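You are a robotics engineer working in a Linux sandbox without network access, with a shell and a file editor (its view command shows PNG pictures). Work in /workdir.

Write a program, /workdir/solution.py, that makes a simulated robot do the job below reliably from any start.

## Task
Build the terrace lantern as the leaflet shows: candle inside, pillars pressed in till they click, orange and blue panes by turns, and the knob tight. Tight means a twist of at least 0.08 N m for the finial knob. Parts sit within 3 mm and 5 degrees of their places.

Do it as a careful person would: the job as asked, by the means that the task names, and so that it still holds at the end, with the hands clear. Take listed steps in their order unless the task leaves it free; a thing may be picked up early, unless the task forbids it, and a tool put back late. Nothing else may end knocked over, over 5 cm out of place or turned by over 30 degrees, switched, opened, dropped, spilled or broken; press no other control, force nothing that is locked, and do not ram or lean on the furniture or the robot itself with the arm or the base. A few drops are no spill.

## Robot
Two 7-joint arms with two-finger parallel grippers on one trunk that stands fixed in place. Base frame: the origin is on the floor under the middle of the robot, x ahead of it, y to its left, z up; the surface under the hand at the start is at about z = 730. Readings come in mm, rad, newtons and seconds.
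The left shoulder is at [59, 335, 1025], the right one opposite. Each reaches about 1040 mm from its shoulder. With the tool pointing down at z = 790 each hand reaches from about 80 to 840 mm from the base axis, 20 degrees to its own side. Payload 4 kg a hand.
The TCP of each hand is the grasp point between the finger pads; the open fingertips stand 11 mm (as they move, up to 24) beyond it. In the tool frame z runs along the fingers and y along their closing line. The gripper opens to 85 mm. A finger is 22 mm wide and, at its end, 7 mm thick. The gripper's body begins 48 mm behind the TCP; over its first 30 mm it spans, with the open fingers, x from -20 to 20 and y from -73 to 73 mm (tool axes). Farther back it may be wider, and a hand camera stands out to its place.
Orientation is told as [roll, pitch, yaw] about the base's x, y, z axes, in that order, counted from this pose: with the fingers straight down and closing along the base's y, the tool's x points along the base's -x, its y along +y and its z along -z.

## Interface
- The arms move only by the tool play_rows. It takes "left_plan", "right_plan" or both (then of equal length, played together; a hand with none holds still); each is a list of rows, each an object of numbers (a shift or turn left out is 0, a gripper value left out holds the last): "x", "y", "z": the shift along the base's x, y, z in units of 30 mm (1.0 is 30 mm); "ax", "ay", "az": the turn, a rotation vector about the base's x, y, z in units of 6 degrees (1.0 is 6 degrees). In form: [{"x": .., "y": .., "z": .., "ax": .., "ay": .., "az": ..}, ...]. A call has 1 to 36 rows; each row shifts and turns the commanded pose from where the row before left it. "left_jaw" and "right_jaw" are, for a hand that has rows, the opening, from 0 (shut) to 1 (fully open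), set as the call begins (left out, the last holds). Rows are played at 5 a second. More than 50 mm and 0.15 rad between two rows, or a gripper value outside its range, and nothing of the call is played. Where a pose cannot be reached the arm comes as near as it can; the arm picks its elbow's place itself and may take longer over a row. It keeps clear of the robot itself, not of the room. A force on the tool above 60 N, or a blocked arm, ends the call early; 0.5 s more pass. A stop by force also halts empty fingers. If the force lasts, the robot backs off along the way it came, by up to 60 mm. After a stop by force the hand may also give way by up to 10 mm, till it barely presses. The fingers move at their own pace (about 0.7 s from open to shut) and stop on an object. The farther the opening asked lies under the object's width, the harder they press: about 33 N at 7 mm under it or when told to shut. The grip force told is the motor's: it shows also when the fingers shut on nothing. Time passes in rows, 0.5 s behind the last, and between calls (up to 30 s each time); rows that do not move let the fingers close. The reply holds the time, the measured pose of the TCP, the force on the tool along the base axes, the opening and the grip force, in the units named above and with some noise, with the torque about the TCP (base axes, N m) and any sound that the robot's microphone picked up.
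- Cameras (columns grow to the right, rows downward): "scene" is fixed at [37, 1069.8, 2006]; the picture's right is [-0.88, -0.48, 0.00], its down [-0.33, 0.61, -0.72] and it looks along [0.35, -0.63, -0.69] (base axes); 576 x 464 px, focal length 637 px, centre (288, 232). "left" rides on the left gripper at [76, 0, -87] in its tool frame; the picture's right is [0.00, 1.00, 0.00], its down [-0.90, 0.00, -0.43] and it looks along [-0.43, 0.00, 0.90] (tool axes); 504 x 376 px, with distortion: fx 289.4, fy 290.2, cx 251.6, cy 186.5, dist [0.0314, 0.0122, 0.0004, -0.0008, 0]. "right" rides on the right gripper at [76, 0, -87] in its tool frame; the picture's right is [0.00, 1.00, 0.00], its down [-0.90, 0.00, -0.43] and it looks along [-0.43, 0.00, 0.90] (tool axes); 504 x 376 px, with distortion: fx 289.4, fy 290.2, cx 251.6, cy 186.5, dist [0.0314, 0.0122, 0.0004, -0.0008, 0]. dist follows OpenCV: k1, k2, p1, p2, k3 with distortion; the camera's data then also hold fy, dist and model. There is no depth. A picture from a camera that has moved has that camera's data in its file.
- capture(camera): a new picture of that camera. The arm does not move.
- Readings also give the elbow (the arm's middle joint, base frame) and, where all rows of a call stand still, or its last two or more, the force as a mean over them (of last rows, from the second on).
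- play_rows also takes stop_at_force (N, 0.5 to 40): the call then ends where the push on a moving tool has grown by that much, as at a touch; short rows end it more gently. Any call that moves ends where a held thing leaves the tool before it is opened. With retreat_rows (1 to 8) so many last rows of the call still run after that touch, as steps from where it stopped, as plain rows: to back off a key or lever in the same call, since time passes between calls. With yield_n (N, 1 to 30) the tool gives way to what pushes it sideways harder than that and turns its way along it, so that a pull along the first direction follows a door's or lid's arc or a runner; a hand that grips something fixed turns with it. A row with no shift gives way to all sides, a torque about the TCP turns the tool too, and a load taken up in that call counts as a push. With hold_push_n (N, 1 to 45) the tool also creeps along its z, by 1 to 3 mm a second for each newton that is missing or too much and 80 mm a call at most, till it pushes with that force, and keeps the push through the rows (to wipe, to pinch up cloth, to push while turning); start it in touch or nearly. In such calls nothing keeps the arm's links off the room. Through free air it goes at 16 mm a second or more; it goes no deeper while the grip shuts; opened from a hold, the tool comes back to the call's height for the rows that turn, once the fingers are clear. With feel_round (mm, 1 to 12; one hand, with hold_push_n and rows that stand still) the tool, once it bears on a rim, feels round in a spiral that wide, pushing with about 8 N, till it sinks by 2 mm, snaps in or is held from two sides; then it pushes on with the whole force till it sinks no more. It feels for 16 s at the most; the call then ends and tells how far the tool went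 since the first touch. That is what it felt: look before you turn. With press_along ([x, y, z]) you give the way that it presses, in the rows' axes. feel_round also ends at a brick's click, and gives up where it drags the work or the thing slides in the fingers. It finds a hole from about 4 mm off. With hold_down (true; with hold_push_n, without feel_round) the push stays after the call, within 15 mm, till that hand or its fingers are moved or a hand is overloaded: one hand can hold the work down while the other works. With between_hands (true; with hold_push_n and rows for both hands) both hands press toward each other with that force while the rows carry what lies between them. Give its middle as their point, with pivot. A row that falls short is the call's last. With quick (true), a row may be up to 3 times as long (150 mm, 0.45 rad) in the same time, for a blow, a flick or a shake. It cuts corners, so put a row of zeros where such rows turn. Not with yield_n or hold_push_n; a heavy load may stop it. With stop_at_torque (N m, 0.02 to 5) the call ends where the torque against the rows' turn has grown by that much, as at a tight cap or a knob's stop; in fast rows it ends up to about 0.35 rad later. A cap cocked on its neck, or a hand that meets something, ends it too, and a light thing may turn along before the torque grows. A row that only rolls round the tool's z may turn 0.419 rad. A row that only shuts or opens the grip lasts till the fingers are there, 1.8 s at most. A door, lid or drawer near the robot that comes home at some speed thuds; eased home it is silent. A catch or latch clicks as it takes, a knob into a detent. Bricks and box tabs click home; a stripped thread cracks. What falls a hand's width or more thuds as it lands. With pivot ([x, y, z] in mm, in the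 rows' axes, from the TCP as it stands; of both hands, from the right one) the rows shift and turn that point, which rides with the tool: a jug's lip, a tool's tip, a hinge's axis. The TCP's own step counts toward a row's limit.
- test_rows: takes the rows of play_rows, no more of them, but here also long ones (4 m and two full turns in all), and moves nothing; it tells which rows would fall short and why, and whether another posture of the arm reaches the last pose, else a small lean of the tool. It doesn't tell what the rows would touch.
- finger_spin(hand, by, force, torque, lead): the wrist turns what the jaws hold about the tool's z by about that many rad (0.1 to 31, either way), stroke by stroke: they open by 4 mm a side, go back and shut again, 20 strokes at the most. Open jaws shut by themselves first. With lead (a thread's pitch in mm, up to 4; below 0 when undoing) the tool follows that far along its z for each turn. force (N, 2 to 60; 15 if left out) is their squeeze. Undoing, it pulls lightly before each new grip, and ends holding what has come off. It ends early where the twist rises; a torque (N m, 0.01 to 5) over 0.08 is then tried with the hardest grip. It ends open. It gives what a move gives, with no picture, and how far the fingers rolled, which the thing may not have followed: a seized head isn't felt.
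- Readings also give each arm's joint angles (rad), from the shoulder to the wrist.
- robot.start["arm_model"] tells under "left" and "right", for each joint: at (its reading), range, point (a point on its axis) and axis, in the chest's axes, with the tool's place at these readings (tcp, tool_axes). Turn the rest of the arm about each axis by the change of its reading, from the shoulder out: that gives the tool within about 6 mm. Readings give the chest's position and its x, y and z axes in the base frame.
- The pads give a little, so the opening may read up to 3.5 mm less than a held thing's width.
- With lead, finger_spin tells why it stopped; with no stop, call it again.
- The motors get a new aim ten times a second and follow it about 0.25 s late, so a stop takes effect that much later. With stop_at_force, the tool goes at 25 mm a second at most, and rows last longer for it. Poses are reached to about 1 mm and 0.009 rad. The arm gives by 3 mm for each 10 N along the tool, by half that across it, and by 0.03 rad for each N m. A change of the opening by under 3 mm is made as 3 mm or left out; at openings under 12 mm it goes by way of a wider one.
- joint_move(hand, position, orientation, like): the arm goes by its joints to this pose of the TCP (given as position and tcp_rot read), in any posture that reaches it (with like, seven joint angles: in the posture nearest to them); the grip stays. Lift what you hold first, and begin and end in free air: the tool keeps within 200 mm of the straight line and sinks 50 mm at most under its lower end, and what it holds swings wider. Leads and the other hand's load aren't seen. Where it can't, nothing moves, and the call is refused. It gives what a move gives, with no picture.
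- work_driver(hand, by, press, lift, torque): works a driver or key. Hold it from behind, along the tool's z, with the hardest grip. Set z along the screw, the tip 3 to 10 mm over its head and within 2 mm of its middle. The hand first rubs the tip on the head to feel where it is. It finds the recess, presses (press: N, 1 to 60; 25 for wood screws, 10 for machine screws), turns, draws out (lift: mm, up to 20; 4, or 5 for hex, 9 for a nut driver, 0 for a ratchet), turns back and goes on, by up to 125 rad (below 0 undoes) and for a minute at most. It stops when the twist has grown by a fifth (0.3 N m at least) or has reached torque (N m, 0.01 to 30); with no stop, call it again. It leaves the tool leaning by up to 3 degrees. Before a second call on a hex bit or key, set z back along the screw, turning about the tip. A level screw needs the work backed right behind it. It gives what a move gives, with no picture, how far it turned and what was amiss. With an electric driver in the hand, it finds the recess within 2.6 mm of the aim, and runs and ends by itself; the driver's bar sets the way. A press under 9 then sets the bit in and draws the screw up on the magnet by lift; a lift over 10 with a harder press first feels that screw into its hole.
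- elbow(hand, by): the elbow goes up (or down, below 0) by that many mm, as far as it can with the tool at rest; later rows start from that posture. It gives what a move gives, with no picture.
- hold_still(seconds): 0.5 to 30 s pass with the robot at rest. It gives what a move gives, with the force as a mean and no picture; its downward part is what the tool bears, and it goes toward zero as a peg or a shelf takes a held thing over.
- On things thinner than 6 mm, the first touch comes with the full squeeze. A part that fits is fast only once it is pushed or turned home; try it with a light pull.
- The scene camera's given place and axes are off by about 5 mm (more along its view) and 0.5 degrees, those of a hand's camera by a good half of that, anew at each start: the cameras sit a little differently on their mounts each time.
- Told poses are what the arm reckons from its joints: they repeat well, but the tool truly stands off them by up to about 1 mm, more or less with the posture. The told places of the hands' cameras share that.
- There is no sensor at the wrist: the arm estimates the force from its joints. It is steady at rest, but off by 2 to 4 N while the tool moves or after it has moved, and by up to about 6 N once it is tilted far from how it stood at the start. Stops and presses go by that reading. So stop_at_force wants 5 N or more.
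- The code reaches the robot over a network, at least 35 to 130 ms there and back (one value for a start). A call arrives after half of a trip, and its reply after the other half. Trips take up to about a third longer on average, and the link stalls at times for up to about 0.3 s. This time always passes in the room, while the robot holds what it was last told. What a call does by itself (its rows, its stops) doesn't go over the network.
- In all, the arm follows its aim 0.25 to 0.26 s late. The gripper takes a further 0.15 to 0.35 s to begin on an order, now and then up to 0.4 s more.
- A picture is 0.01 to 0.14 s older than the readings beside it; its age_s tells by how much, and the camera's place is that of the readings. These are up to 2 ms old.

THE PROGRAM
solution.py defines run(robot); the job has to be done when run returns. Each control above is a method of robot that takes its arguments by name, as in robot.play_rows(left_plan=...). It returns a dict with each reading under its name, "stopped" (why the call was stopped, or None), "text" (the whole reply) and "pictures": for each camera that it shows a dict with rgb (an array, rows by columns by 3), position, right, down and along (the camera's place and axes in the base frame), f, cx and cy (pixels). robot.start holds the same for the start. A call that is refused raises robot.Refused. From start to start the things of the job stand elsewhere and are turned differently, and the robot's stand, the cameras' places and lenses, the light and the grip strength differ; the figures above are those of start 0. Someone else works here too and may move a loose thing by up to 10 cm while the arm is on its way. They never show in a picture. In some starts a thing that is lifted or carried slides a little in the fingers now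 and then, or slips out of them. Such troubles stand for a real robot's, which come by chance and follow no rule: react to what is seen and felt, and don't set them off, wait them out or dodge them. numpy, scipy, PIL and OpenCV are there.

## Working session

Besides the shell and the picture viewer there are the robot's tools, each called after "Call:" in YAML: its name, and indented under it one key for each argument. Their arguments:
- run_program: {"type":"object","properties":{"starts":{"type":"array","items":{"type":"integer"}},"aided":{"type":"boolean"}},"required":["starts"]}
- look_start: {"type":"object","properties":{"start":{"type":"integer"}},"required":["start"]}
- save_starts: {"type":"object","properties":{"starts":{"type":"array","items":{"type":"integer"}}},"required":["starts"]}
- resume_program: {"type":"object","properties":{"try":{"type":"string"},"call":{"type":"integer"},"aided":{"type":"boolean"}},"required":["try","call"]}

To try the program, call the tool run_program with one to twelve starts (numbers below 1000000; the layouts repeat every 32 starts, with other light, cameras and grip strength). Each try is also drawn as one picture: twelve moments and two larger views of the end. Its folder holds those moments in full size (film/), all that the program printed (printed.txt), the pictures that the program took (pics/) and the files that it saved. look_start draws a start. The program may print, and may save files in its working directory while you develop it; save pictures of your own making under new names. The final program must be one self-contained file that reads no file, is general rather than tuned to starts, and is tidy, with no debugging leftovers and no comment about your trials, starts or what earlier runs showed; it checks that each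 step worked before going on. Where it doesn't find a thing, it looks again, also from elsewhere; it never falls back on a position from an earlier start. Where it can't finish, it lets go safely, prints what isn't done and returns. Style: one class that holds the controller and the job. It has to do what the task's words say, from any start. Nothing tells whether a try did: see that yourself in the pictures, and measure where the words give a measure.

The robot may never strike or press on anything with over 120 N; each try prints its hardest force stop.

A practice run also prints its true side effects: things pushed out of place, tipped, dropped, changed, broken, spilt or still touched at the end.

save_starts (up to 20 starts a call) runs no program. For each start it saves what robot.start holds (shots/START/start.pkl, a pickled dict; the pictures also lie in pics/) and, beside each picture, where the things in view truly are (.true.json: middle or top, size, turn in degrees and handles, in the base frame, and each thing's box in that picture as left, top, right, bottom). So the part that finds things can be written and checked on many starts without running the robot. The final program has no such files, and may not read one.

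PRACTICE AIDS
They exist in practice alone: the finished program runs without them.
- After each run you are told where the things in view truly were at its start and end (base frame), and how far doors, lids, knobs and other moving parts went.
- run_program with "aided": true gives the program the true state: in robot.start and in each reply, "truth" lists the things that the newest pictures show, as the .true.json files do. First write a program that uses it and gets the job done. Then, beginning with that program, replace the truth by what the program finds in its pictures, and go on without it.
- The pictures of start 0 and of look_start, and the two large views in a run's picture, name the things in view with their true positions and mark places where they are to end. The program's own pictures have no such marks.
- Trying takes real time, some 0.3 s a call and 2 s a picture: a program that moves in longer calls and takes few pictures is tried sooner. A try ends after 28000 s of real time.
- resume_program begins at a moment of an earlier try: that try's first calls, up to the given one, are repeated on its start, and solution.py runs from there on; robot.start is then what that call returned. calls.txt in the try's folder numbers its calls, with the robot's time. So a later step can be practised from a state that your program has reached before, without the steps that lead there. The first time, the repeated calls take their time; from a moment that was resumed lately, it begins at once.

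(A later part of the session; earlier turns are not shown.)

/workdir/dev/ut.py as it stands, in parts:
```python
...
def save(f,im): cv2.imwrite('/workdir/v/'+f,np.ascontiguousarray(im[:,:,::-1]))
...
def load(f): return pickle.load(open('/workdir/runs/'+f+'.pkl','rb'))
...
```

```bash
cd /workdir/runs; for d in 018*; do echo "== $d"; cut -c1-230 $d/log.txt; done | head -330
```

```text
== 018_start1
3   flip q-1.1,0.5,1.5,2.5 q1.3,-0.5,1.5,0.3
8   flip q-0.5,0.2,1.4,2.8 q1.4,-0.5,1.5,0.3
25 base left [693.1 -10.4 755. ] 0.08 [ 0.6  2.7 -1.3]
47 base right [692.5 -10.8 755. ] 0.02 [-2.4 -1.7  5. ]
52 found roof(733,-226,y0,t0,s0.90) cup(697,189,y0,t0,s0.91) cand(698,265,y0,t0,s0.95) cowl(520,-100,y0,t0,s1.00) knob(592,-50,y285,t90,s1.00) ppppppbobboo 0.51
88 cup l-45/20>-30/20 #16 d[1.3 1.1] s0.95 q0.2,-0.6,0.7,1.1 held[-0.   0.3] gap38.8/25N true[([0.7, -0.4, -0.3], 0)] end[0.1 0.1 0. ] q0.4,-0.5,0.7,0.4
114 cand l-15/20>-30/20 #18 d[ 0.7 -0.2] s0.81 q0.4,-0.6,0.6,0.6 held[-0.5 -0.1] gap29.6/24N true[([0.5, -1.1, -1.6], 0)] end[0.2 0.7 1.5] q0.4,-0.5,0.7,0.3
141 pill l-45/25>-30/25 #20 d[1.4 0.2] s0.97 q0.4,-0.4,0.9,0.3 held[-0.1  0.1] gap9.6/25N true[([-0.4, 0.4, -0.3], 0)] in[0.1 0.2 0.5] end[ 1.3 -0.5 -0.8] q0.4,-0.5,0.8,0.3
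170 pill l-45/20>-30/20 #22 d[ 1.1 -0.1] s0.80 q0.4,-0.4,0.8,0.3 held[-0.4 -0. ] gap9.6/25N true[([0.1, 0.2, 0.0], 0)] in[ 0.6 -0.1  0.5] end[ 1.3 -0.1 -0.6] q0.4,-0.5,0.9,0.4
199 pill l-45/20>-30/20 #24 d[1.6 0. ] s0.80 q0.4,-0.4,0.9,0.2 held[0.3 0.1] gap9.6/24N true[([-0.7, 0.2, -0.1], 0)] in[ 0.4 -0.1  0.9] end[ 1.  -0.3 -0.4] q0.4,-0.4,0.9,0.2
226 pill l-30/20>-30/20 #26 d[ 1.2 -0.5] s0.74 q0.4,-0.4,0.9,-0.0 held[0.5 0. ] gap10.0/25N true[([-0.1, -0.5, -0.3], 0)] in[0.7 1.  0.7] end[ 1.   0.4 -0.5] q0.3,-0.5,0.7,0.5
268     ! l [638.5 -36.5 847. ] ['the left tool went since the first touch: [-0.4, 0.6, -1.3]']
272 pill l-45/25>-30/25 #28 d[ 1.3 -0.1] s0.94 q0.4,-0.4,0.9,0.1 held[-0.1  0.8] gap9.6/25N true[([-0.4, -0.5, 0.2], 0)] RIM[ 0.4 -0.1 10.8] felt:True in[-0.2  0.7 -1.6]c end[-0.2  0.7 -1.6] q0.3,-0.4,0.5,0.3
304 pill r15/20>30/20 #30 d[0.6 0.5] s0.76 q-0.1,0.0,0.5,0.1 held[0.4 0.1] gap9.6/25N true[([1.0, 0.2, -0.6], 0)] in[-0.2  0.1  1.5] end[0.2 0.6 0.2] q-0.1,0.2,0.6,-0.1
328 oran r1/40>90/40 #32 d[1.  1.1] s0.96 q0.5,0.3,0.9,-1.2 held[ 0.2 -0.1] gap2.8/20N true[([0.2, -0.2, -0.3], 0)] end[0.1 0.3 0.9] q-1.1,0.4,1.2,1.3
356 oran r2/25>30/25 #34 d[1.  0.8] s0.93 q0.3,0.1,0.8,-0.9 held[-0.  -0.4] gap2.8/19N true[([1.1, -0.4, -4.7], 1)] RIM[ 0.6  0.2 19.7] felt:True end[0.4 0.2 5.2] q-0.0,0.0,0.6,-0.0
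417 TROUBLE oran l1/20>-30/20 #36 d[-3.1  1.9] s0.88 q0.5,-0.4,0.5,0.3 held[-0.5  0.3] gap2.8/20N true[([3.8, -1.4, 0.2], 1)] RIM[-1.5 -1.  16.5] felt:False the orange pane does not go into its seat
429 TROUBLE oran l0/20>-30/20 #38 d[ 6.5 -0.5] s0.94 q0.5,-0.4,0.5,0.2 held[-0.1  1. ] gap0.0/20N the orange pane is not in the fingers
430   MOVED orange pane ['#39 d[8.9 0.4] s0.94']
438 TROUBLE oran l0/20>-30/20 #40 d[ 2.8 -0.3] s0.97 q0.5,-0.4,0.5,0.2 held[-0.2  0.1] gap0.0/19N the orange pane is not in the fingers
450 TROUBLE oran l0/20>-30/20 #41 d[-0.1  0.1] s0.97 q0.5,-0.4,0.6,0.3 held[-0.2  0.1] gap0.0/20N the orange pane is not in the fingers
459 TROUBLE oran l0/20>-30/20 #42 d[-0.1 -0.2] s0.97 q0.5,-0.4,0.6,0.3 held[-0.2 -0.3] gap0.0/21N the orange pane is not in the fingers
467 TROUBLE oran l0/20>-30/20 #43 d[-0.1  0.2] s0.96 q0.5,-0.4,0.6,0.3 held[-0.3 -0.1] gap0.0/20N the orange pane is not in the fingers
470 END cpu 18
== 018_start100
3   flip q-1.2,0.6,1.4,2.6 q1.3,-0.6,1.4,0.6
8   flip q-0.4,0.1,1.4,2.4 q1.4,-0.7,1.6,0.0
25 base left [694.9 -60.5 755. ] 0.09 [-5.5  2.2  0.9]
45 base right [694.4 -59.8 755. ] -0.17 [-0.2 -2.4  2.4]
50 found roof(734,-275,y-0,t0,s0.99) cup(522,31,y0,t0,s1.00) cand(700,215,y0,t0,s0.96) cowl(512,-160,y185,t34,s0.99) knob(578,-95,y256,t90,s1.00) ppppppbobboo 0.66
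88 cup r15/20>15/20 #16 d[-0.4  0.6] s0.80 q-0.0,0.4,0.5,-0.8 held[ 0.5 -0.5] gap39.7/36N true[([-1.9, -0.3, -0.1], 0)] end[1.1 0.8 0.1] q-0.2,0.3,0.6,-0.4
118 cand l-15/20>-30/20 #18 d[ 0.3 -0.9] s0.82 q0.2,-0.3,0.6,0.3 held[-0.   0.1] gap29.9/36N true[([-1.2, 0.8, 0.4], 0)] end[ 0.9 -0.7 -0.2] q0.2,-0.2,0.7,0.1
152 pill r15/20>15/20 #20 d[0.7 0.3] s0.76 q-0.2,0.2,0.6,-0.1 held[-0.2 -0.3] gap9.6/36N true[([-1.6, -0.3, -0.5], 1)] in[-0.2  0.7  0.8] end[ 1.4  0.8 -0.4] q-0.1,0.2,0.8,-0.2
179 pill r15/20>15/20 #22 d[ 1.8 -0.3] s0.77 q-0.2,0.1,0.5,0.0 held[ 0.1 -0.1] gap9.6/36N true[([-1.5, -0.2, 0.3], 1)] in[0.1 0.4 1. ] end[ 0.9  0.4 -0.2] q-0.1,0.2,0.8,-0.3
208 pill r-0/20>15/20 #24 d[ 1.7 -0.7] s0.78 q-0.1,0.1,0.5,-0.2 held[ 0.6 -0.6] gap9.9/35N true[([-1.4, -0.6, -0.4], 1)] in[0.1 0.1 0.8] end[ 0.6  0.1 -0.3] q-0.1,0.2,0.6,-0.2
238 pill r30/20>30/20 #26 d[1.  0.2] s0.79 q-0.4,0.1,0.5,0.3 held[ 0.4 -0.4] gap9.9/36N true[([-2.0, -1.7, 0.2], 0)] in[-0.1  0.2  0.8] end[ 0.4  0.5 -0.1] q-0.3,0.3,0.7,-0.1
265 pill r30/20>30/20 #28 d[ 1.1 -0.1] s0.78 q-0.5,0.2,0.5,0.4 held[ 0.4 -0.4] gap9.9/36N true[([-2.0, -0.5, -0.3], 0)] in[0.5 0.  1.1] end[ 1.1  0.4 -0.4] q-0.4,0.4,0.6,-0.1
294 pill r30/20>30/20 #30 d[0.4 1. ] s0.80 q-0.5,0.3,0.5,0.0 held[-0.3  0.5] gap9.9/36N true[([-1.0, -1.4, -0.3], 0)] in[ 0.1 -0.2  0.9] end[ 0.6  0.3 -0.5] q-0.3,0.4,0.6,-0.2
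320 oran r1/40>90/40 #32 d[0.3 2.9] s0.96 q0.2,0.6,0.8,-1.3 held[ 0.7 -0.2] gap2.9/31N true[([-0.3, -1.3, -0.3], 0)] end[-0.4  0.7  0.2] q-1.1,0.4,1.2,1.3
344 oran r-0/25>30/25 #34 d[0.9 1.5] s0.93 q0.1,0.4,0.8,-1.0 held[ 0.1 -0. ] gap2.9/31N true[([-1.8, -1.2, -0.6], 0)] end[1.3 0.  0.2] q-0.2,0.3,0.5,-0.1
370 oran r0/25>-30/25 #36 d[0.8 2.4] s0.92 q0.2,0.2,1.0,-1.0 held[ 0.3 -0.4] gap2.9/30N true[([-1.6, 0.7, 0.4], 0)] end[-0.2 -0.2 -0.1] q0.3,0.2,0.8,-1.2
395 blue r0/30>-30/30 #38 d[0.6 0.5] s1.00 q0.3,0.4,0.6,-1.0 held[-0.  -0.3] gap2.9/31N true[([-2.3, 0.7, 0.2], 0)] end[ 0.4 -0.  -0.1] q0.4,0.2,1.0,-1.3
419 blue r1/30>30/30 #40 d[0.8 1.3] s1.00 q0.2,0.3,0.7,-1.1 held[-0.2  0.2] gap2.9/31N true[([-2.2, -0.4, -0.5], 0)] end[-0.1 -0.6  0.2] q-0.3,0.1,0.4,0.2
449 blue r-0/30>90/30 #42 d[ 0.1 -0.2] s1.00 q0.4,0.1,0.8,-1.0 held[ 0.  -0.3] gap2.9/31N true[([-0.3, -1.2, 0.2], 0)] RIM[ 0.2  0.1 16.2] felt:True end[0.3 0.  0.3] q-0.7,0.1,0.9,1.3
471 roof r15/20>15/20 #44 d[0.4 0.5] s1.00 q-0.1,0.0,0.7,0.2 held[-0.3  0.5] gap28.1/36N true[([-0.3, -0.1, -0.4], 0)] end[0.4 0.3 0.1] q-0.0,0.1,0.8,-0.2
501 ~cowl r5/40>35/6 #46 d[-1.4 -0.2] s1.00 q1.0,0.5,-0.6,-1.2 held[ 2.5 -1.9] gap42.9/35N true[([-2.3, -0.9, -0.4], 3)] end[ 0.2 -0.2  2.6] q-0.2,0.2,0.9,0.3
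532 cowl r20/12>15/12 #48 d[-1.1 -0.7] s1.00 q-0.2,0.1,0.8,0.0 held[-1.1  0.4] gap44.1/36N under[-0.   0.1] true[([-0.7, -0.7, 0.4], 0)] end[ 0.4 -0.6  0.5] q-0.1,0.1,1.2,-0.2
551   flip q-0.7,-0.0,0.6,0.9 q0.6,-1.2,1.0,-1.5
562   flip q0.6,-1.2,1.0,-1.6 q-0.9,0.2,0.6,0.7
562 knob r76/50>-120/-40 #51 d[-1.7  0.4] s1.00 q-1.0,0.0,0.3,1.4 held[-0.2  0.2] gap23.5/36N under[0.6 0.6] true[] end[-0.2 -0.2 -1.5] q0.6,-1.2,1.0,-1.5
573   stroke True yaw -37 z955.4 [-2.9, -0.4, 1.2] [-0.29, -0.54, -0.04] 23.5 q-0.1,0.3,1.4,-1.2
583   stroke False yaw -5 z956.0 [0.9, -0.3, 0.2] [0.09, -0.13, 0.0] 23.5 q-0.5,0.6,1.2,-0.8
594   stroke False yaw 9 z956.4 [-0.5, 0.9, 0.0] [-0.05, -0.26, 0.1] 23.5 q-0.8,0.8,1.3,-0.6
608   stroke True yaw -37 z956.4 [-1.0, -1.0, 4.5] [-0.02, 0.1, 0.16] 23.5 q-0.6,0.7,1.5,-1.4
619   stroke True yaw -37 z955.9 [-3.1, -1.3, 2.1] [0.0, -0.28, 0.15] 23.5 q-0.6,0.8,1.5,-1.4
630   stroke True yaw -37 z956.0 [-2.7, -0.6, 5.2] [-0.22, -0.22, 0.2] 23.5 q-0.7,0.8,1.5,-1.4
641   stroke False yaw -23 z955.9 [-0.2, -1.6, -0.3] [0.23, -0.27, 0.11] 23.5 q-0.7,0.8,1.4,-1.2
650   stroke False yaw 64 z956.6 [-0.9, -0.9, 1.0] [0.29, -0.17, 0.27] 23.5 q-1.2,0.9,1.4,0.4
657 END cpu 18
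== 018_start101
3   flip q-0.5,0.2,1.3,2.4 q1.4,-0.6,1.5,0.1
9   flip q-1.3,0.6,1.5,2.3 q1.2,-0.5,1.5,0.2
25 base left [693.1  39.6 755. ] 0.47 [ 1.  -2.7  4.3]
46 base right [694.   39.2 755. ] 0.02 [-0.5 -1.2  6.1]
51 found roof(751,-207,y19,t0,s0.95) cup(509,267,y181,t42,s1.00) cand(698,315,y0,t0,s1.00) cowl(512,121,y182,t32,s1.00) knob(596,-18,y-3,t90,s0.97) ppppppbobboo 0.54
87 ~cup r1/50>31/8 #16 d[0. 1.] s1.00 q0.7,0.3,0.7,-1.5 held[0.2 0.3] gap39.5/38N true[([-0.1, 0.2, -0.2], 5)] end[ 0.6  0.9 -0. ] q0.0,0.0,0.8,-0.1
121     ! r [692.3  39.2 782. ] ['the right tool went since the first touch: [-1.3, 0.0, -0.9]']
133 TROUBLE cup r31/20>30/20 #18 d[ 0.4 -1.3] s0.80 q0.0,0.1,0.5,-0.2 held[ 0. -0.] gap38.8/38N true[([-1.1, -0.3, -1.8], 3)] RIM[0.4 0.3 2.8] felt:False the cup does not go into its seat
169     ! r [692.3  39.3 781.2] ['the right tool went since the first touch: [-0.8, 0.5, -1.0]']
181 TROUBLE cup r31/20>30/20 #20 d[-1.4 -1.5] s0.79 q0.0,0.1,0.5,-0.2 held[ 0.2 -0.6] gap38.5/37N true[([-1.1, -0.2, -1.7], 3)] RIM[0.4 0.3 2.6] felt:False the cup does not go into its seat
202 cup r31/20>30/20 #22 d[-0.5 -1.2] s0.82 q-0.0,0.1,0.5,-0.2 held[ 0.8 -0.4] gap38.5/38N true[([-0.5, 0.2, 0.5], 0)] end[-0.4 -0.2  0.1] q-0.0,0.1,0.6,-0.0
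236 cand l0/20>-15/20 #24 d[ 0.8 -0.9] s0.84 q0.4,-0.5,0.6,0.3 held[0.5 0.8] gap30.0/38N true[([0.3, -0.5, 0.4], 0)] end[ 0.1 -0.5  0. ] q0.4,-0.4,0.6,0.1
259     ! r [599.6 -17.7 896.8] ['heard: thud', 'stopped in row 5 (right hand): the held thing left the tool; the commanded pose is now the measured one']
259 TROUBLE ~knob r-3/6>150/6 #26 d[-0.2 -0. ] s1.00 q0.0,0.1,1.0,-0.6 held[-0.3  0.4] gap12.0/0N the knob is not in the fingers
286 pill r30/20>30/20 #27 d[-0.5 -0.8] s0.72 q-0.2,0.1,0.6,0.0 held[ 0.4 -0. ] gap10.0/38N true[([-0.4, 0.2, 0.4], 0)] in[0.2 0.1 0.7] end[ 0.4  0.6 -0.4] q-0.2,0.2,0.9,-0.0
316 pill r45/25>30/25 #29 d[ 0.6 -0.2] s0.89 q-0.5,0.1,0.5,0.5 held[-0.3 -0.1] gap9.5/37N true[([0.2, 0.6, -1.5], 1)] in[-0.1  0.1  2. ] end[0.4 0.3 0.9] q-0.2,0.2,0.8,-0.1
345 pill r30/20>30/20 #31 d[0.1 0.6] s0.77 q-0.2,0.2,0.5,-0.0 held[0.4 0.2] gap10.0/38N true[([-0.3, -0.3, -0.1], 1)] in[0.4 0.5 0.5] end[ 0.7  0.4 -0.5] q-0.2,0.2,0.7,-0.0
372 pill r15/20>30/20 #33 d[ 0.3 -0.1] s0.76 q-0.1,0.1,0.5,-0.0 held[-0.3 -1. ] gap9.5/38N true[([0.0, 0.2, 0.3], 0)] in[ 0.2 -0.3  0.9] end[ 0.4  0.5 -0.4] q-0.1,0.2,0.9,-0.2
402 pill r30/20>30/20 #35 d[0.5 0.2] s0.73 q-0.3,0.1,0.5,0.1 held[0. 0.] gap10.0/38N true[([-0.6, 0.0, -0.1], 1)] in[-0.   0.6  1. ] end[ 0.7  0.6 -0.3] q-0.2,0.2,0.6,-0.1
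429 pill r30/20>30/20 #37 d[ 0.3 -0.4] s0.74 q-0.4,0.1,0.5,0.3 held[ 0.1 -0.2] gap10.0/38N true[([0.1, -0.4, -0.4], 0)] in[0.3 0.5 1.2] end[ 0.4  0.2 -0.1] q-0.2,0.3,0.7,-0.3
459 oran l1/40>-90/40 #39 d[0.2 2.5] s0.99 q-0.3,-0.6,-0.3,0.6 held[-0.   0.6] gap2.8/33N true[([0.6, -0.7, 0.0], 0)] end[ 0.4 -0.6  0.4] q-0.4,-0.3,1.2,1.5
495 oran l-0/20>30/20 #41 d[0.1 1.1] s0.85 q0.5,-0.3,0.6,-0.1 held[ 0.1 -0.2] gap2.8/33N true[([-1.0, -1.2, -0.6], 0)] RIM[ 0.1  0.1 16.1] felt:True end[ 0.1 -0.2  0.2] q0.7,-0.3,0.9,-0.8
519 oran l2/20>-30/20 #43 d[0.3 2.2] s0.84 q0.4,-0.3,0.5,0.1 held[ 0.1 -0.4] gap2.8/33N true[([0.4, 0.3, 0.3], 1)] end[ 0.4 -0.1  0.3] q0.2,-0.2,0.7,0.2
567 TROUBLE blue l0/25>-30/25 #45 d[-0.6  0.4] s0.97 q0.5,-0.2,0.4,-0.3 held[ 0.4 -0.3] gap2.8/33N true[([-1.4, -3.2, -14.1], 4)] RIM[ 0.2  0.4 14.6] felt:False the blue pane does not go into its seat
568     ! l [583.5 140.1 899.2] ['heard: crash']
568   SEEK blue pane [588.73153197 139.71032232 797.        ]
594   FOUND [862. -16. 797.] y-1 t0 s0.72
594   MOVED blue pane ['#55 d[0. 0.] s0.97']
621 blue l1/20>-30/20 #56 d[-0.3  0.4] s0.82 q0.5,-0.4,0.6,0.1 held[0.3 0.2] gap2.8/33N true[([0.5, 0.0, 0.1], 0)] end[1.4 0.4 0.1] q0.3,-0.4,0.8,0.5
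675 TROUBLE blue l0/40>30/40 #58 d[-0.9  0.6] s0.99 q0.1,-0.5,-0.2,0.3 held[ 0.1 -0.6] gap2.8/33N true[([-1.8, 2.2, -17.6], 4)] RIM[-0.6 -0.6 18.4] felt:False the blue pane does not go into its seat
676   SEEK blue pane [588.35160206 253.75950068 797.        ]
710 TROUBLE blue l-0/40>30/40 the blue pane is not to be seen
717   SEEK blue pane [862.48721029 -16.05663204 797.        ]
755 TROUBLE blueE l-1/45>-60/45 the blue pane is not to be seen
755 END cpu 31
== 018_start109
3   flip q-0.9,0.4,1.4,2.5 q1.6,-0.8,1.6,0.4
8   flip q-1.5,0.6,1.6,2.5 q0.5,-0.1,1.4,0.1
25 base left [742.   40.6 755. ] -0.19 [-2.3  0.9 -1.4]
46 base right [743.3  39.9 755. ] -0.26 [ 0.3  3.3 -2.9]
51   SEEK candle None
64   FOUND [751. 317. 770.] y0 t0 s0.80
64 found roof(778,-215,y51,t0,s0.90) cup(559,333,y177,t42,s0.94) cand(751,317,y0,t0,s0.80) cowl(748,164,y0,t0,s1.00) knob(636,-40,y47,t90,s0.94) ppppppbobboo 0.53
93 ~cup l-3/40>-18/-2 #18 d[-2.2  0.2] s1.00 q-0.6,-0.4,-0.7,0.6 held[-0.2 -0.1] gap39.6/22N true[([1.3, -0.4, -0.5], 1)] end[ 0.6 -0.5  1.1] q0.6,-0.6,1.2,0.2
114 cup l-33/20>-30/20 #20 d[-0.2  0.6] s0.83 q0.5,-0.7,0.6,0.7 held[0.7 0.3] gap39.6/22N true[([2.3, -0.5, 0.2], 0)] end[ 0.8 -0.1 -0.4] q0.5,-0.7,0.8,0.6
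139 cand l0/20>-15/20 #22 d[-3.7 -1.2] s0.82 q0.7,-0.8,0.8,0.5 held[ 0.7 -0.2] gap30.0/21N true[([2.0, -0.6, 0.7], 0)] end[ 0.9 -0.5 -0.2] q0.7,-0.7,0.8,0.2
167 ~knob l-133/6>-30/6 #24 d[0.9 0.4] s0.95 q0.2,-0.3,1.4,1.9 held[-0.1 -0. ] gap23.6/22N true[([1.0, -0.8, 0.1], 91)] end[ 0.  -0.4 -0.1] q0.6,-0.6,1.0,0.3
190 pill l-30/25>-30/25 #26 d[0.8 2.1] s0.89 q0.6,-0.6,0.8,0.3 held[-0.1  0. ] gap10.0/22N true[([1.7, -0.5, 0.0], 0)] in[ 0.1 -0.5  0.6] end[ 0.8 -0.3 -0.6] q0.5,-0.7,0.8,0.6
217 pill l-30/25>-30/25 #28 d[0.3 0.1] s0.93 q0.6,-0.6,0.7,0.3 held[0.  0.2] gap10.0/22N true[([1.7, -1.1, -0.2], 0)] in[ 0.6 -0.3  0.8] end[ 1.  -0.4 -0.7] q0.5,-0.7,0.9,0.5
246 pill l-45/20>-30/20 #30 d[-0.   1.2] s0.80 q0.5,-0.6,1.0,0.4 held[0.7 0.1] gap9.6/22N true[([1.6, -1.4, -0.3], 0)] in[ 0.4 -0.1  0.9] end[ 0.8 -0.2 -0.4] q0.5,-0.7,0.8,0.6
275 pill l-45/25>-30/25 #32 d[0.3 1. ] s0.98 q0.5,-0.6,0.9,0.3 held[ 0.4 -0. ] gap9.6/22N true[([1.3, -1.3, -0.4], 0)] in[ 0.1 -0.6  0.6] end[ 0.6 -0.7 -0.4] q0.5,-0.7,0.8,0.5
298 pill l-30/25>-30/25 #34 d[0.5 1.1] s0.87 q0.6,-0.6,0.9,0.1 held[-0.5  0.4] gap10.0/22N true[([1.9, -0.7, 0.2], 0)] in[0.  0.2 0.6] end[ 0.4 -0.3 -0.4] q0.4,-0.7,0.6,0.7
328 pill r15/20>30/20 #36 d[1.  0.2] s0.90 q-0.2,0.2,0.6,-0.1 held[ 0.  -0.1] gap9.6/22N true[([0.2, 0.1, 0.1], 0)] in[ 0.1 -0.5  0.7] end[ 0.7 -0.3 -0.5] q-0.3,0.3,0.7,-0.1
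353 oranE r88/35>-0/35 #38 d[0.3 1. ] s0.91 q-0.8,0.2,1.0,0.9 held[0.2 0.9] gap45.6/22N true[([-0.5, -0.3, 0.3], 0)] end[ 0.7 -0.8 11. ] q0.1,0.4,0.8,-0.8
410 TROUBLE oran l2/20>30/20 #40 d[-4.7  1.7] s0.96 q0.7,-0.6,0.7,0.5 held[0.3 0.2] gap2.9/17N true[([5.1, 2.5, -0.3], 0)] RIM[-0.6 -1.3 16.3] felt:False the orange pane does not go into its seat
460 TROUBLE oran l-1/20>30/20 #42 d[4.8 0.4] s0.90 q0.6,-0.6,0.7,0.6 held[ 0.3 -0.5] gap2.9/17N true[([0.8, -0.6, 0.1], 0)] RIM[ 0.3 -0.5 15.6] felt:False the orange pane does not go into its seat
488 oran l-1/20>30/20 #44 d[-1.3 -0. ] s0.88 q0.6,-0.6,0.7,0.5 held[ 0.5 -0.1] gap2.9/17N true[([0.7, -0.3, 0.5], 0)] RIM[-0.3 -0.3 15.5] felt:True end[ 0.1 -0.7 -0.2] q0.9,-0.6,1.1,-0.7
512 oran l2/20>-30/20 #46 d[-1.1  1.6] s0.90 q0.6,-0.5,0.6,0.3 held[ 0.1 -0.1] gap2.9/17N true[([1.2, -0.8, 0.5], 0)] end[-0.3  0.1 -0.4] q0.4,-0.5,0.9,0.4
537 blue l-0/25>-30/25 #48 d[-1.7  0.2] s0.96 q0.7,-0.5,0.6,0.0 held[ 0.3 -0. ] gap2.9/18N true[([0.7, -0.2, 0.0], 0)] RIM[ 0.7 -0.1 15.9] felt:True end[ 0.4 -0.3  0.1] q0.4,-0.6,0.7,0.6
568 blue r-0/35>30/35 #50 d[-0.3  0.9] s1.00 q-0.0,0.6,1.0,-1.2 held[ 0.1 -0.8] gap2.9/17N true[([-0.2, -0.2, 0.3], 0)] end[ 0.4 -0.2 -0. ] q-0.4,0.5,0.4,-0.2
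599 blue l0/25>-90/25 #52 d[-1.7 -0.6] s0.97 q0.5,-0.5,0.5,0.3 held[ 0.2 -0.1] gap2.9/17N true[([1.0, -1.2, -0.3], 1)] end[0.4 0.8 0.5] q-0.0,-0.5,1.1,1.5
626 roof r21/20>30/20 #54 d[-0.1  1.4] s1.00 q-0.4,0.3,0.9,0.1 held[-0.4 -0.2] gap28.1/22N true[([0.6, -0.1, 0.0], 0)] end[0.1 0.2 0.1] q-0.4,0.4,1.1,-0.1
656 cowl l-15/20>-15/20 #56 d[-1.3  1.4] s1.00 q0.2,-0.3,0.7,0.2 held[-0.2  0.4] gap42.4/21N under[-0.1  0.7] true[([1.2, -0.6, 0.4], 0)] end[0.2 0.2 0. ] q0.3,-0.3,1.0,-0.0
675   flip q-0.8,0.1,0.7,0.8 q0.5,-1.1,1.0,-1.7
697     ! l [737.4  51.5 958.4] ['the left tool went since the first touch: [1.1, -0.9, -0.6]']
703   flip q0.4,-1.1,1.0,-1.7 q-0.9,0.2,0.7,0.7
709 TROUBLE knob l-30/50>120/-40 #59 d[-1.1  1.1] s0.98 q-0.1,-0.2,-0.6,0.2 held[-0.3  0.3] gap23.6/21N under[0.4 1.1] true[([1.8, -1.4, -3.4], 0)] RIM[-0.1 -0.3  2.7] felt:False the knob does not go into its seat
713   SEEK knob [615.89174568 -18.30344583 757.        ]
715   FOUND [670.  69. 757.] y162 t90 s0.90
715   MOVED knob ['#63 d[0. 0.] s0.98']
740 TROUBLE knob l-18/45>180/-45 #64 d[-0.5  1.4] s0.87 q0.1,-0.1,-0.4,-0.0 held[-0.   0.4] gap23.6/22N the cowl does not show on the lantern
765 TROUBLE knob l-19/45>180/-45 #66 d[0.2 0.1] s0.88 q0.1,-0.1,-0.4,-0.0 held[0.  0.2] gap23.6/22N the cowl does not show on the lantern
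788 TROUBLE knob l-18/45>180/-45 #68 d[0.6 0.9] s0.87 q0.1,-0.1,-0.4,-0.0 held[ 0.1 -0.2] gap23.6/22N the cowl does not show on the lantern
815 TROUBLE knob l-17/45>180/-45 #70 d[0.2 0.5] s0.88 q0.1,-0.2,-0.4,0.0 held[-0.7  0.6] gap23.6/22N the cowl does not show on the lantern
842 TROUBLE knob l-16/45>180/-45 #72 d[0.1 0.2] s0.86 q0.1,-0.2,-0.4,0.0 held[-0.6 -0.1] gap23.6/22N the cowl does not show on the lantern
848 END cpu 22
== 018_start123
3   flip q-1.4,0.6,1.5,2.4 q1.0,-0.3,1.3,0.2
8   flip q-0.8,0.4,1.3,2.6 q1.6,-0.8,1.6,0.5
25 base left [692.8 -60.6 755. ] -0.19 [ 0.3  1.4 -0.1]
47 base right [692.8 -60.6 755. ] -0.15 [ 2.7 -2.4 -0.2]
52 found roof(733,-277,y-0,t0,s0.91) cup(507,179,y177,t40,s0.87) cand(699,214,y0,t0,s0.97) cowl(528,-65,y0,t0,s1.00) knob(528,-168,y241,t90,s1.00) ppppppbobboo 0.59
88 ~cup r-3/55>42/15 #16 d[-1.7  0.8] s1.00 q0.7,0.7,0.6,-2.0 held[-0.7  0.5] gap39.0/35N true[([0.6, -0.7, -2.2], 6)] end[0.  0.2 4.3] q-0.6,0.6,1.1,-0.1
124 cup l-123/20>-30/20 #18 d[ 0.7 -0.5] s0.95 q-0.0,-0.3,1.4,2.1 held[ 0.2 -0.3] gap40.0/35N true[([0.0, 0.4, -0.8], 0)] end[ 0.3 -0.7  0.2] q0.4,-0.5,0.7,0.3
148 cand l-15/20>-30/20 #20 d[-0.2 -0.1] s0.78 q0.4,-0.6,0.6,0.5 held[-0.1 -0.1] gap30.1/35N true[([1.2, 0.5, -0.5], 0)] end[ 0.9 -0.7 -0.1] q0.4,-0.5,0.8,0.3
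189 pill l-45/25>-30/25 #22 d[1.  0.1] s0.83 q0.4,-0.5,0.8,0.3 held[0.  0.6] gap9.6/34N true[([1.2, 0.7, 0.2], 0)] in[0.3 0.4 0.6] end[ 1.1 -0.  -0.4] q0.4,-0.5,0.8,0.3
224 pill r15/20>15/20 #24 d[ 1.2 -0. ] s0.83 q-0.4,0.4,0.6,-0.2 held[0.1 0.7] gap9.6/35N true[([0.3, -0.4, 0.1], 0)] in[0.1 0.8 0.7] end[ 0.6  0.4 -0.6] q-0.4,0.5,0.8,-0.4
252 pill r-0/20>30/20 #26 d[ 1.2 -0.4] s0.79 q-0.3,0.4,0.6,-0.4 held[0.2 1.1] gap9.9/35N true[([0.6, 0.1, -0.2], 0)] in[0.3 0.8 0.9] end[ 0.4  0.6 -0.5] q-0.4,0.5,0.8,-0.3
280 pill r15/16>15/16 #28 d[0.8 0.3] s0.74 q-0.4,0.4,0.6,-0.4 held[0.7 0.4] gap9.6/35N true[([0.3, -0.1, -0.5], 0)] in[0.4 0.  1.1] end[ 0.7  0.4 -0.1] q-0.4,0.4,0.8,-0.4
309 pill r30/20>30/20 #30 d[0.9 0.1] s0.79 q-0.6,0.3,0.5,0.1 held[-0.3  0.2] gap9.9/34N true[([0.5, 0.3, -0.1], 0)] in[ 0.  -0.1  0.9] end[ 0.9  0.4 -0.3] q-0.4,0.5,0.6,-0.3
341 pill r30/20>30/20 #32 d[0.9 0. ] s0.74 q-0.7,0.4,0.6,0.2 held[-0.5  0.7] gap9.9/35N true[([1.0, 0.4, -0.3], 0)] in[ 0.3 -0.3  0.8] end[ 0.4  0.1 -0.7] q-0.5,0.5,0.6,-0.3
368 oran r1/35>90/35 #34 d[-0.4  2.7] s0.96 q-0.0,0.6,1.0,-1.3 held[ 0.3 -0.1] gap2.9/30N true[([0.9, 0.1, -2.7], 1)] end[0.8 0.4 3.4] q-1.1,0.5,1.2,1.2
396 oran r1/25>30/25 #36 d[0.1 2. ] s0.90 q-0.1,0.5,0.8,-1.1 held[ 0.6 -0.6] gap2.9/30N true[([1.3, 0.5, 0.4], 0)] end[ 0.6  0.6 -0. ] q-0.5,0.6,0.6,-0.4
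408     ! r [630.2   8.3 971.4] ['stopped in row 7 (right hand): the held thing left the tool; the commanded pose is now the measured one']
410 TROUBLE oran r0/25>-30/25 #38 d[-0.3  2.7] s0.87 q-0.2,0.6,1.1,-1.1 held[0. 0.] gap2.9/29N the orange pane has slipped out of the fingers
413   SEEK orange pane [588.12243825 192.21557614 797.        ]
416   FOUND [ 645. -103.  797.] y19 t0 s0.84
416   MOVED orange pane ['#40 d[0. 0.] s0.87']
420   SEEK orange pane [ 645.0286901  -102.92856823  797.        ]
460 TROUBLE oran r109/30>-30/30 the orange pane is not to be seen
460 END cpu 34
== 018_start20
3   flip q-0.7,0.4,1.3,2.4 q1.3,-0.7,1.5,0.2
9   flip q-1.3,0.5,1.4,2.5 q1.2,-0.4,1.3,0.3
27 base left [794.5  89.5 755. ] 0.03 [0.9 2.5 2.6]
49 base right [794.   90.2 755. ] -0.12 [-0.7 -1.2  2.3]
54   SEEK roof None
65   FOUND [ 873. -111.  786.] y14 t0 s0.99
65 found roof(873,-111,y14,t0,s0.99) cup(622,348,y0,t0,s1.00) cand(800,365,y0,t0,s0.73) cowl(617,151,y180,t42,s0.99) knob(627,45,y30,t90,s0.98) ppppppbobboo 0.54
94 cup l-15/20>-15/20 #17 d[-0.5 -1.2] s0.84 q0.5,-1.0,0.6,1.2 held[-0.4  0.8] gap39.9/40N true[([-1.7, 0.6, 0.0], 0)] end[ 0.9 -0.4  0.1] q0.7,-0.8,0.9,0.3
120 cand l0/20>-15/20 #19 d[ 0.  -0.7] s0.79 q0.7,-0.8,1.0,0.5 held[0.1 0.5] gap30.0/40N true[([-0.7, 0.4, 0.1], 0)] end[ 0.4  0.4 -0.1] q0.7,-0.8,1.0,0.3
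148 ~knob l-150/0>-30/0 #21 d[-1.8 -0. ] s0.93 q0.3,-0.3,1.2,2.3 held[ 0.4 -0.3] gap23.8/40N true[] end[-0.3 -0.   0.1] q0.7,-0.6,1.3,0.4
176 pill l-30/30>-15/30 #23 d[ 0.3 -1.6] s1.00 q0.6,-0.8,0.7,0.5 held[0.5 0.8] gap9.9/40N true[([-1.5, 0.5, 0.1], 0)] in[-0.3 -0.2  0.4] end[ 0.5 -0.1 -0.4] q0.7,-0.8,0.8,0.3
207 pill l-30/30>-15/30 #25 d[ 0.8 -2.1] s1.00 q0.6,-0.7,0.8,0.3 held[0.5 0.5] gap9.9/40N true[([-0.8, 0.1, 0.2], 1)] in[0.1 0.9 0.7] end[ 0.5  0.1 -0.6] q0.6,-0.8,0.7,0.4
234 pill l-30/25>-30/25 #27 d[ 0.5 -1.7] s0.99 q0.6,-0.7,0.8,0.4 held[-0.4  0.4] gap9.9/40N true[([-0.6, 0.5, 0.5], 0)] in[0.7 0.2 0.6] end[ 1.1 -0.5 -0.4] q0.6,-0.7,0.9,0.5
264 pill l-30/20>-15/20 #29 d[ 0.6 -1.9] s0.85 q0.7,-0.6,1.0,0.2 held[-1.   0.1] gap9.9/40N true[([-1.5, -0.0, 0.2], 0)] in[ 0.2 -0.2  0.9] end[ 0.9 -0.1 -0.5] q0.6,-0.7,0.9,0.4
295 pill l-30/25>-30/25 #31 d[ 0.9 -1.8] s0.95 q0.7,-0.6,0.9,0.1 held[-0.2  0.2] gap9.9/40N true[([-1.6, 0.2, -0.2], 0)] in[-0.6 -0.4  0.8] end[ 0.3 -0.3 -0.3] q0.5,-0.8,0.7,0.7
325 pill l-30/30>-15/30 #33 d[ 1.3 -2.6] s1.00 q0.6,-0.6,0.9,0.2 held[0.6 0.2] gap9.9/40N true[([-0.7, -0.1, 0.1], 0)] in[0.  0.3 0.8] end[ 0.3  0.1 -0.3] q0.5,-0.8,0.5,0.6
361 oranE l-91/35>0/35 #35 d[ 0.1 -0.1] s0.78 q-0.1,-0.6,1.4,1.9 held[ 0.7 -0.4] gap45.5/39N true[([-1.0, -0.7, 0.3], 1)] RIM[ 0.8  0.6 14.9] felt:True end[ 0.4  1.  12.2] q0.7,-0.6,0.7,-0.1
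386 oran l1/25>30/25 #37 d[1.  0.5] s0.94 q0.5,-0.6,0.6,0.6 held[ 0.1 -0.6] gap2.6/35N true[([-2.0, -1.3, -0.1], 0)] end[-0.3  0.7 -0.1] q0.9,-0.5,1.0,-0.7
411 oran l1/25>-30/25 #39 d[1.2 0.4] s0.93 q0.4,-0.5,0.5,0.4 held[ 0.5 -0.3] gap2.6/34N true[([-1.1, 0.8, 0.4], 1)] end[-0.3  0.1  0.2] q0.3,-0.5,0.7,0.5
433 blue l0/25>-30/25 #41 d[ 0.6 -1.1] s0.97 q0.5,-0.5,0.6,0.3 held[0.8 0.1] gap2.6/35N true[([-1.1, 0.5, 0.5], 0)] end[-0.2 -0.5  0.1] q0.3,-0.5,0.8,0.6
462 blue r0/40>30/40 #43 d[-0.9 -0.3] s0.97 q-0.1,0.8,0.9,-1.3 held[-0.2  0.2] gap2.6/35N true[([-0.0, -0.9, -0.3], 0)] end[-0.1  0.6  0.2] q-0.5,0.8,0.5,-0.4
492 blue l0/45>-90/45 #45 d[-0.6 -1.3] s0.99 q-0.2,-0.6,-0.3,0.6 held[ 1.  -0.4] gap2.6/34N true[([0.1, 0.1, 0.5], 0)] end[-1.1 -0.9  3.4] q-0.6,-0.2,1.2,1.6
526 roof r29/35>15/35 #47 d[-0.9  0.2] s0.98 q-0.6,0.6,0.7,0.1 held[-0.8  0.4] gap28.1/40N true[([-0.5, -0.8, -0.3], 0)] end[0.4 1.  0.1] q-0.4,0.7,0.8,-0.6
561 ~cowl l0/55>45/13 #49 d[-1.8 -1.2] s1.00 q-0.4,2.4,1.2,-2.9 held[ 3.9 -0.2] gap42.2/38N true[([0.1, -0.0, 1.4], 5)] end[-0.2 -0.5  1.8] q-0.6,0.9,1.1,-1.7
587 cowl l0/25>-15/25 #51 d[ 0.2 -0.9] s1.00 q-0.7,1.2,0.8,-1.3 held[-0.9  0.9] gap43.9/39N under[0.3 0.1] true[([-1.1, -0.0, -0.1], 0)] end[ 0.3 -0.2  0.6] q-0.9,1.0,1.1,-0.5
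610   flip q0.2,2.3,-0.8,-2.0 q-0.5,3.1,-0.6,0.7
623   flip q-0.1,2.7,-0.7,0.9 q0.9,1.8,-1.1,-1.9
623 knob l-30/50>135/-40 #54 d[ 0.9 -0.7] s0.97 q-0.9,2.6,0.7,-2.0 held[0.5 0. ] gap23.8/40N under[ 0.6 -0.4] true[] end[-0.2  0.2 -1.3] q-0.2,2.7,-0.6,1.0
626     ! l [789.4  90.1 996.8] ['left hand out of reach, approached as far as the arm can: row 9 (row 9: joint 7 at its end (1 is at the should']
626     ! l [789.4  90.2 997.1] ['left hand out of reach, approached as far as the arm can: row 1 (row 1: joint 7 at its end (1 is at the should']
627     ! l [789.4  90.2 997.1] ['left hand out of reach, approached as far as the arm can: row 1 (row 1: joint 7 at its end (1 is at the should']
628     ! l [789.4  90.2 997. ] ['left hand out of reach, approached as far as the arm can: row 1 (row 1: joint 7 at its end (1 is at the should']
628   UNWIND q1.8,1.6,-1.4,-3.1
629     ! l [ 789.4   90.5 1002.8] ['left hand out of reach, approached as far as the arm can: row 1 (row 1: joint 7 at its end (1 is at the should']
643   -> q1.6,-0.4,0.9,-0.3 37.3
654   stroke True yaw -63 z954.3 [1.7, 0.3, 4.5] [-0.05, 0.18, -0.07] 23.8 q0.5,-0.9,1.3,1.2
664   stroke True yaw -63 z954.6 [-0.8, 0.4, 2.7] [-0.05, 0.1, 0.13] 23.8 q0.6,-1.0,1.3,1.2
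674   stroke True yaw -63 z955.3 [0.7, 0.8, 3.8] [0.15, 0.06, 0.07] 23.8 q0.6,-1.0,1.3,1.2
684   stroke True yaw -63 z955.1 [2.0, 1.3, 2.6] [-0.04, 0.35, -0.08] 23.8 q0.7,-1.1,1.4,1.2
694   stroke True yaw -63 z955.7 [2.2, 0.3, 5.0] [0.22, 0.38, -0.07] 23.8 q0.7,-1.1,1.4,1.2
704   stroke False yaw -5 z956.1 [-2.7, -0.8, 1.4] [0.17, -0.13, 0.12] 23.8 q1.0,-0.9,1.0,0.2
715   stroke True yaw -63 z956.1 [0.9, -0.7, 4.3] [0.21, 0.17, 0.01] 23.8 q0.7,-1.0,1.3,1.2
725   stroke True yaw -63 z955.4 [0.4, 1.4, 4.8] [0.02, 0.25, -0.06] 23.8 q0.7,-1.1,1.4,1.2
736   stroke True yaw -63 z955.0 [4.0, -1.5, 2.9] [0.32, 0.39, 0.04] 23.8 q0.7,-1.1,1.4,1.2
745   stroke True yaw -63 z955.4 [0.9, 0.7, 5.9] [0.2, 0.12, 0.01] 23.8 q0.6,-1.0,1.3,1.2
756   stroke True yaw -63 z955.4 [1.1, 0.4, 4.2] [0.41, 0.51, 0.12] 23.8 q0.7,-1.1,1.4,1.2
766   stroke True yaw -63 z955.3 [-1.8, 2.3, 5.5] [0.12, 0.06, 0.13] 23.8 q0.7,-1.1,1.4,1.2
776   stroke True yaw -64 z955.2 [-0.1, 0.7, 3.9] [0.28, 0.26, -0.03] 23.8 q0.7,-1.1,1.4,1.2
787   stroke True yaw -63 z955.2 [-0.4, 1.9, 5.0] [-0.05, 0.22, -0.05] 23.8 q0.7,-1.1,1.4,1.2
796   stroke True yaw -64 z955.4 [0.2, 2.2, 4.7] [0.01, 0.06, 0.02] 23.8 q0.7,-1.0,1.4,1.2
806   stroke True yaw -64 z955.8 [1.7, 0.3, 3.5] [0.17, 0.09, 0.13] 23.8 q0.7,-1.0,1.3,1.2
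816   stroke True yaw -64 z955.6 [1.7, 1.4, 4.5] [0.16, 0.2, -0.05] 23.8 q0.7,-1.1,1.4,1.2
826   stroke True yaw -64 z955.6 [0.4, 1.4, 4.1] [0.1, 0.2, -0.03] 23.8 q0.6,-1.0,1.3,1.2
836   stroke True yaw -63 z955.4 [2.4, 1.0, 4.9] [0.31, 0.35, -0.03] 23.8 q0.6,-1.0,1.3,1.2
847   stroke False yaw -42 z955.6 [2.3, -0.5, 0.7] [0.22, 0.12, -0.01] 23.8 q0.8,-1.0,1.1,1.0
859   stroke True yaw -63 z956.0 [1.4, -1.3, 4.4] [0.22, 0.25, 0.03] 24.1 q0.7,-1.1,1.4,1.2
869   stroke True yaw -63 z955.7 [-0.5, 1.0, 2.5] [0.17, -0.07, 0.11] 24.1 q0.6,-1.0,1.3,1.2
878   stroke False yaw -13 z955.4 [1.4, -0.7, 2.0] [0.08, 0.22, 0.04] 24.1 q1.0,-1.0,1.0,0.4
890   stroke True yaw -63 z955.1 [3.1, -0.5, 5.0] [0.32, 0.25, -0.23] 23.8 q0.7,-1.1,1.3,1.2
901   stroke True yaw -63 z955.6 [0.9, -1.3, 3.3] [0.22, -0.04, 0.0] 23.8 q0.7,-1.1,1.4,1.2
912   stroke True yaw -63 z955.1 [1.8, 0.2, 3.8] [0.3, 0.13, 0.01] 23.8 q0.6,-1.0,1.3,1.2
922   stroke False yaw -24 z955.3 [1.0, 0.7, 2.1] [0.27, 0.11, 0.09] 23.8 q0.9,-1.0,1.0,0.6
929   stroke False yaw 23 z955.8 [0.6, -1.5, -0.2] [0.29, -0.01, 0.11] 24.1 q1.3,-0.9,1.2,-0.5
936 END cpu 21
```

```bash
cd /workdir/dev && cat ut.py off.py | head -90; cat > h1.py <<'E'
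import pickle,numpy as np,cv2
from ut import *
def sh(s): return pickle.load(open(f'/workdir/runs/018_start{s}/shots.pkl','rb'))
A=sh(101);B=sh(1)
ims=[]
for S,i in((A,44),(A,46),(A,57),(A,59),(B,33),(B,35),(A,28),(A,30)):
    im=S[i]['shot']['rgb'][60:376,152:352].copy(); cv2.putText(im,str(i),(3,15),0,0.5,(255,255,255),1); ims.append(cv2.resize(im,None,fx=1.5,fy=1.5,interpolation=cv2.INTER_CUBIC))
save(np.vstack([np.hstack(ims[:4]),np.hstack(ims[4:])]))
E
python h1.py
```

```text
import pickle,json,numpy as np,cv2
def start(s): return pickle.load(open(f'/workdir/shots/{s}/start.pkl','rb'))
def truth(s):
    th={}
    for c in ['scene','left','right']:
        for t in json.load(open(f'/workdir/shots/{s}/pics/000_{c}.true.json'))['things']:
            th[(t['name'],tuple(t['centre']))]=t
    return list(th.values())
def origin(s):
    p=[t['centre'] for t in truth(s) if 'pane' in t['name']]
    p=min(p,key=lambda c:c[1]); return np.array([p[0]-589,p[1]-90,0.])
def proj(pic,P):
    P=np.asarray(P,float); d=P-pic['position']
    z=d@pic['along']; x=d@pic['right']/z; y=d@pic['down']/z
    if 'dist' in pic:
        k1,k2,p1,p2,k3=pic['dist']; r2=x*x+y*y; g=1+k1*r2+k2*r2*r2+k3*r2**3
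        x,y=x*g+2*p1*x*y+p2*(r2+2*x*x), y*g+p1*(r2+2*y*y)+2*p2*x*y
    return np.stack([pic['f']*x+pic['cx'],pic.get('fy',pic['f'])*y+pic['cy']],-1)
def ortho(pic,xr,yr,z,res=1.0):
    X,Y=np.meshgrid(np.arange(xr[1],xr[0],-res),np.arange(yr[1],yr[0],-res),indexing='ij')
    uv=proj(pic,np.stack([X,Y,np.full_like(X,z)],-1)).astype(np.float32)
    return cv2.remap(pic['rgb'],uv[...,0],uv[...,1],cv2.INTER_CUBIC)
def grid(ims,cols):
    ims=list(ims)
    while len(ims)%cols: ims.append(np.zeros_like(ims[0]))
    return np.vstack([np.hstack(ims[i:i+cols]) for i in range(0,len(ims),cols)])
def save(f,im): cv2.imwrite('/workdir/v/'+f,np.ascontiguousarray(im[:,:,::-1]))
from scipy.spatial.transform import Rotation as Rot
from scipy.optimize import least_squares
from scipy.ndimage import map_coordinates, gaussian_filter
def load(f): return pickle.load(open('/workdir/runs/'+f+'.pkl','rb'))
def corr(pic,c):
    """camera corrected by c = (shift in camera axes, rotvec in camera axes)"""
    A=np.stack([pic['right'],pic['down'],pic['along']],1)
    U,_,V=np.linalg.svd(A);A=U@V
    q=dict(pic); q['position']=pic['position']+A@c[:3]
    B=A@Rot.from_rotvec(c[3:6]).as_matrix()
    q['right'],q['down'],q['along']=B.T
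    return q
def ray(pic,uv):
    K=np.array([[pic['f'],0,pic['cx']],[0,pic.get('fy',pic['f']),pic['cy']],[0,0,1]])
    n=cv2.undistortPoints(np.asarray(uv,float).reshape(-1,1,2),K,np.asarray(pic.get('dist',np.zeros(5)),float)).reshape(-1,2)
    return n[:,:1]*pic['right']+n[:,1:]*pic['down']+pic['along']
def onz(pic,uv,z):
    d=ray(pic,uv); return pic['position']+d*((z-pic['position'][2])/d[:,2:])
def samp(im,uv): return map_coordinates(im,[uv[...,1],uv[...,0]],order=1,mode='nearest')
R0=np.diag([-1.,1,-1])
def fk(m,q,chest=np.array([0,0,1024.85])):
    Rm=np.eye(3);t=np.zeros(3);ax=[];pt=[]
    for a,p,q0,qi in zip(m['axis'],m['point'],m['at'],q):
        a=np.array(a);a=a/np.linalg.norm(a);p=np.array(p)
        ax.append(Rm@a);pt.append(Rm@p+t+chest)
        Q=Rot.from_rotvec(a*(qi-q0)).as_matrix()
        t=t+Rm@(p-Q@p);Rm=Rm@Q
    return Rm@np.array(m['tcp'])+t+chest,Rm@np.array(m['tool_axes']).T,np.array(ax),np.array(pt)
def plane(pic,O,eu,ev,ur,vr,res,gain=1,gridmm=10,gamma=1):
    U,V=np.meshgrid(np.arange(ur[0],ur[1],res),np.arange(vr[1],vr[0],-res))
    uv=proj(pic,np.array(O,float)+U[...,None]*np.array(eu)+V[...,None]*np.array(ev)).astype(np.float32)
    im=cv2.remap(pic['rgb'],uv[...,0],uv[...,1],cv2.INTER_CUBIC).astype(float)
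    im=np.clip(255*(im*gain/255)**gamma,0,255).astype(np.uint8)
    ov=im.copy()
    for u in range(int(np.ceil(ur[0]/gridmm))*gridmm,int(ur[1]),gridmm):
        x=int(round((u-ur[0])/res)); cv2.line(ov,(x,0),(x,9999),(0,255,255),1); cv2.putText(im,str(u),(x+2,10),0,0.35,(255,255,255),1)
    for v in range(int(np.ceil(vr[0]/gridmm))*gridmm,int(vr[1]),gridmm):
        y=int(round((vr[1]-v)/res)); cv2.line(ov,(0,y),(9999,y),(0,255,255),1); cv2.putText(im,str(v),(2,y-2),0,0.35,(255,255,255),1)
    return cv2.addWeighted(im,0.75,ov,0.25,0)
def pad(ims):
    H=max(i.shape[0] for i in ims);W=max(i.shape[1] for i in ims)
    return [cv2.copyMakeBorder(i,0,H-i.shape[0],0,W-i.shape[1],0) for i in ims]
def hcat(ims):
    H=max(i.shape[0] for i in ims)
    return np.hstack([cv2.copyMakeBorder(i,0,H-i.shape[0],0,4,0) for i in ims])
def vcat(ims):
    W=max(i.shape[1] for i in ims)
    return np.vstack([cv2.copyMakeBorder(i,0,4,0,W-i.shape[1],0) for i in ims])
def side(pic,O,ur,vr,res,**k):
    d=np.array(O,float)-pic['position']; d[2]=0; d/=np.linalg.norm(d)
    return plane(pic,O,[d[1],-d[0],0],[0,0,1],ur,vr,res,**k)
from dat import *
import time
ns={}
exec(''.join(open('/workdir/dev/'+f).read() for f in ('q0.py','q1.py','q2.py','q3.py','q4.py') if glob.glob('/workdir/dev/'+f)),ns)
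globals().update({k:v for k,v in ns.items() if not k.startswith('__')})
def lantern():
    L=Lantern.__new__(Lantern); L.mounts={h:np.zeros(6) for h in HANDS}; L.wood={}; L.hand='left'; L.loose=[]; L.fixed=[]; L.bases={}
    L.shoulders={'left':np.array([59.,335,1025]),'right':np.array([59.,-335,1025])}
    return L
def views(L,d,names=None):
    V={}
    for n,p in d['pics'].items():Traceback (most recent call last):
  File "/workdir/dev/h1.py", line 8, in <module>
    save(np.vstack([np.hstack(ims[:4]),np.hstack(ims[4:])]))
    ~~~~^^^^^^^^^^^^^^^^^^^^^^^^^^^^^^^^^^^^^^^^^^^^^^^^^^^^
TypeError: save() missing 1 required positional argument: 'im'
```

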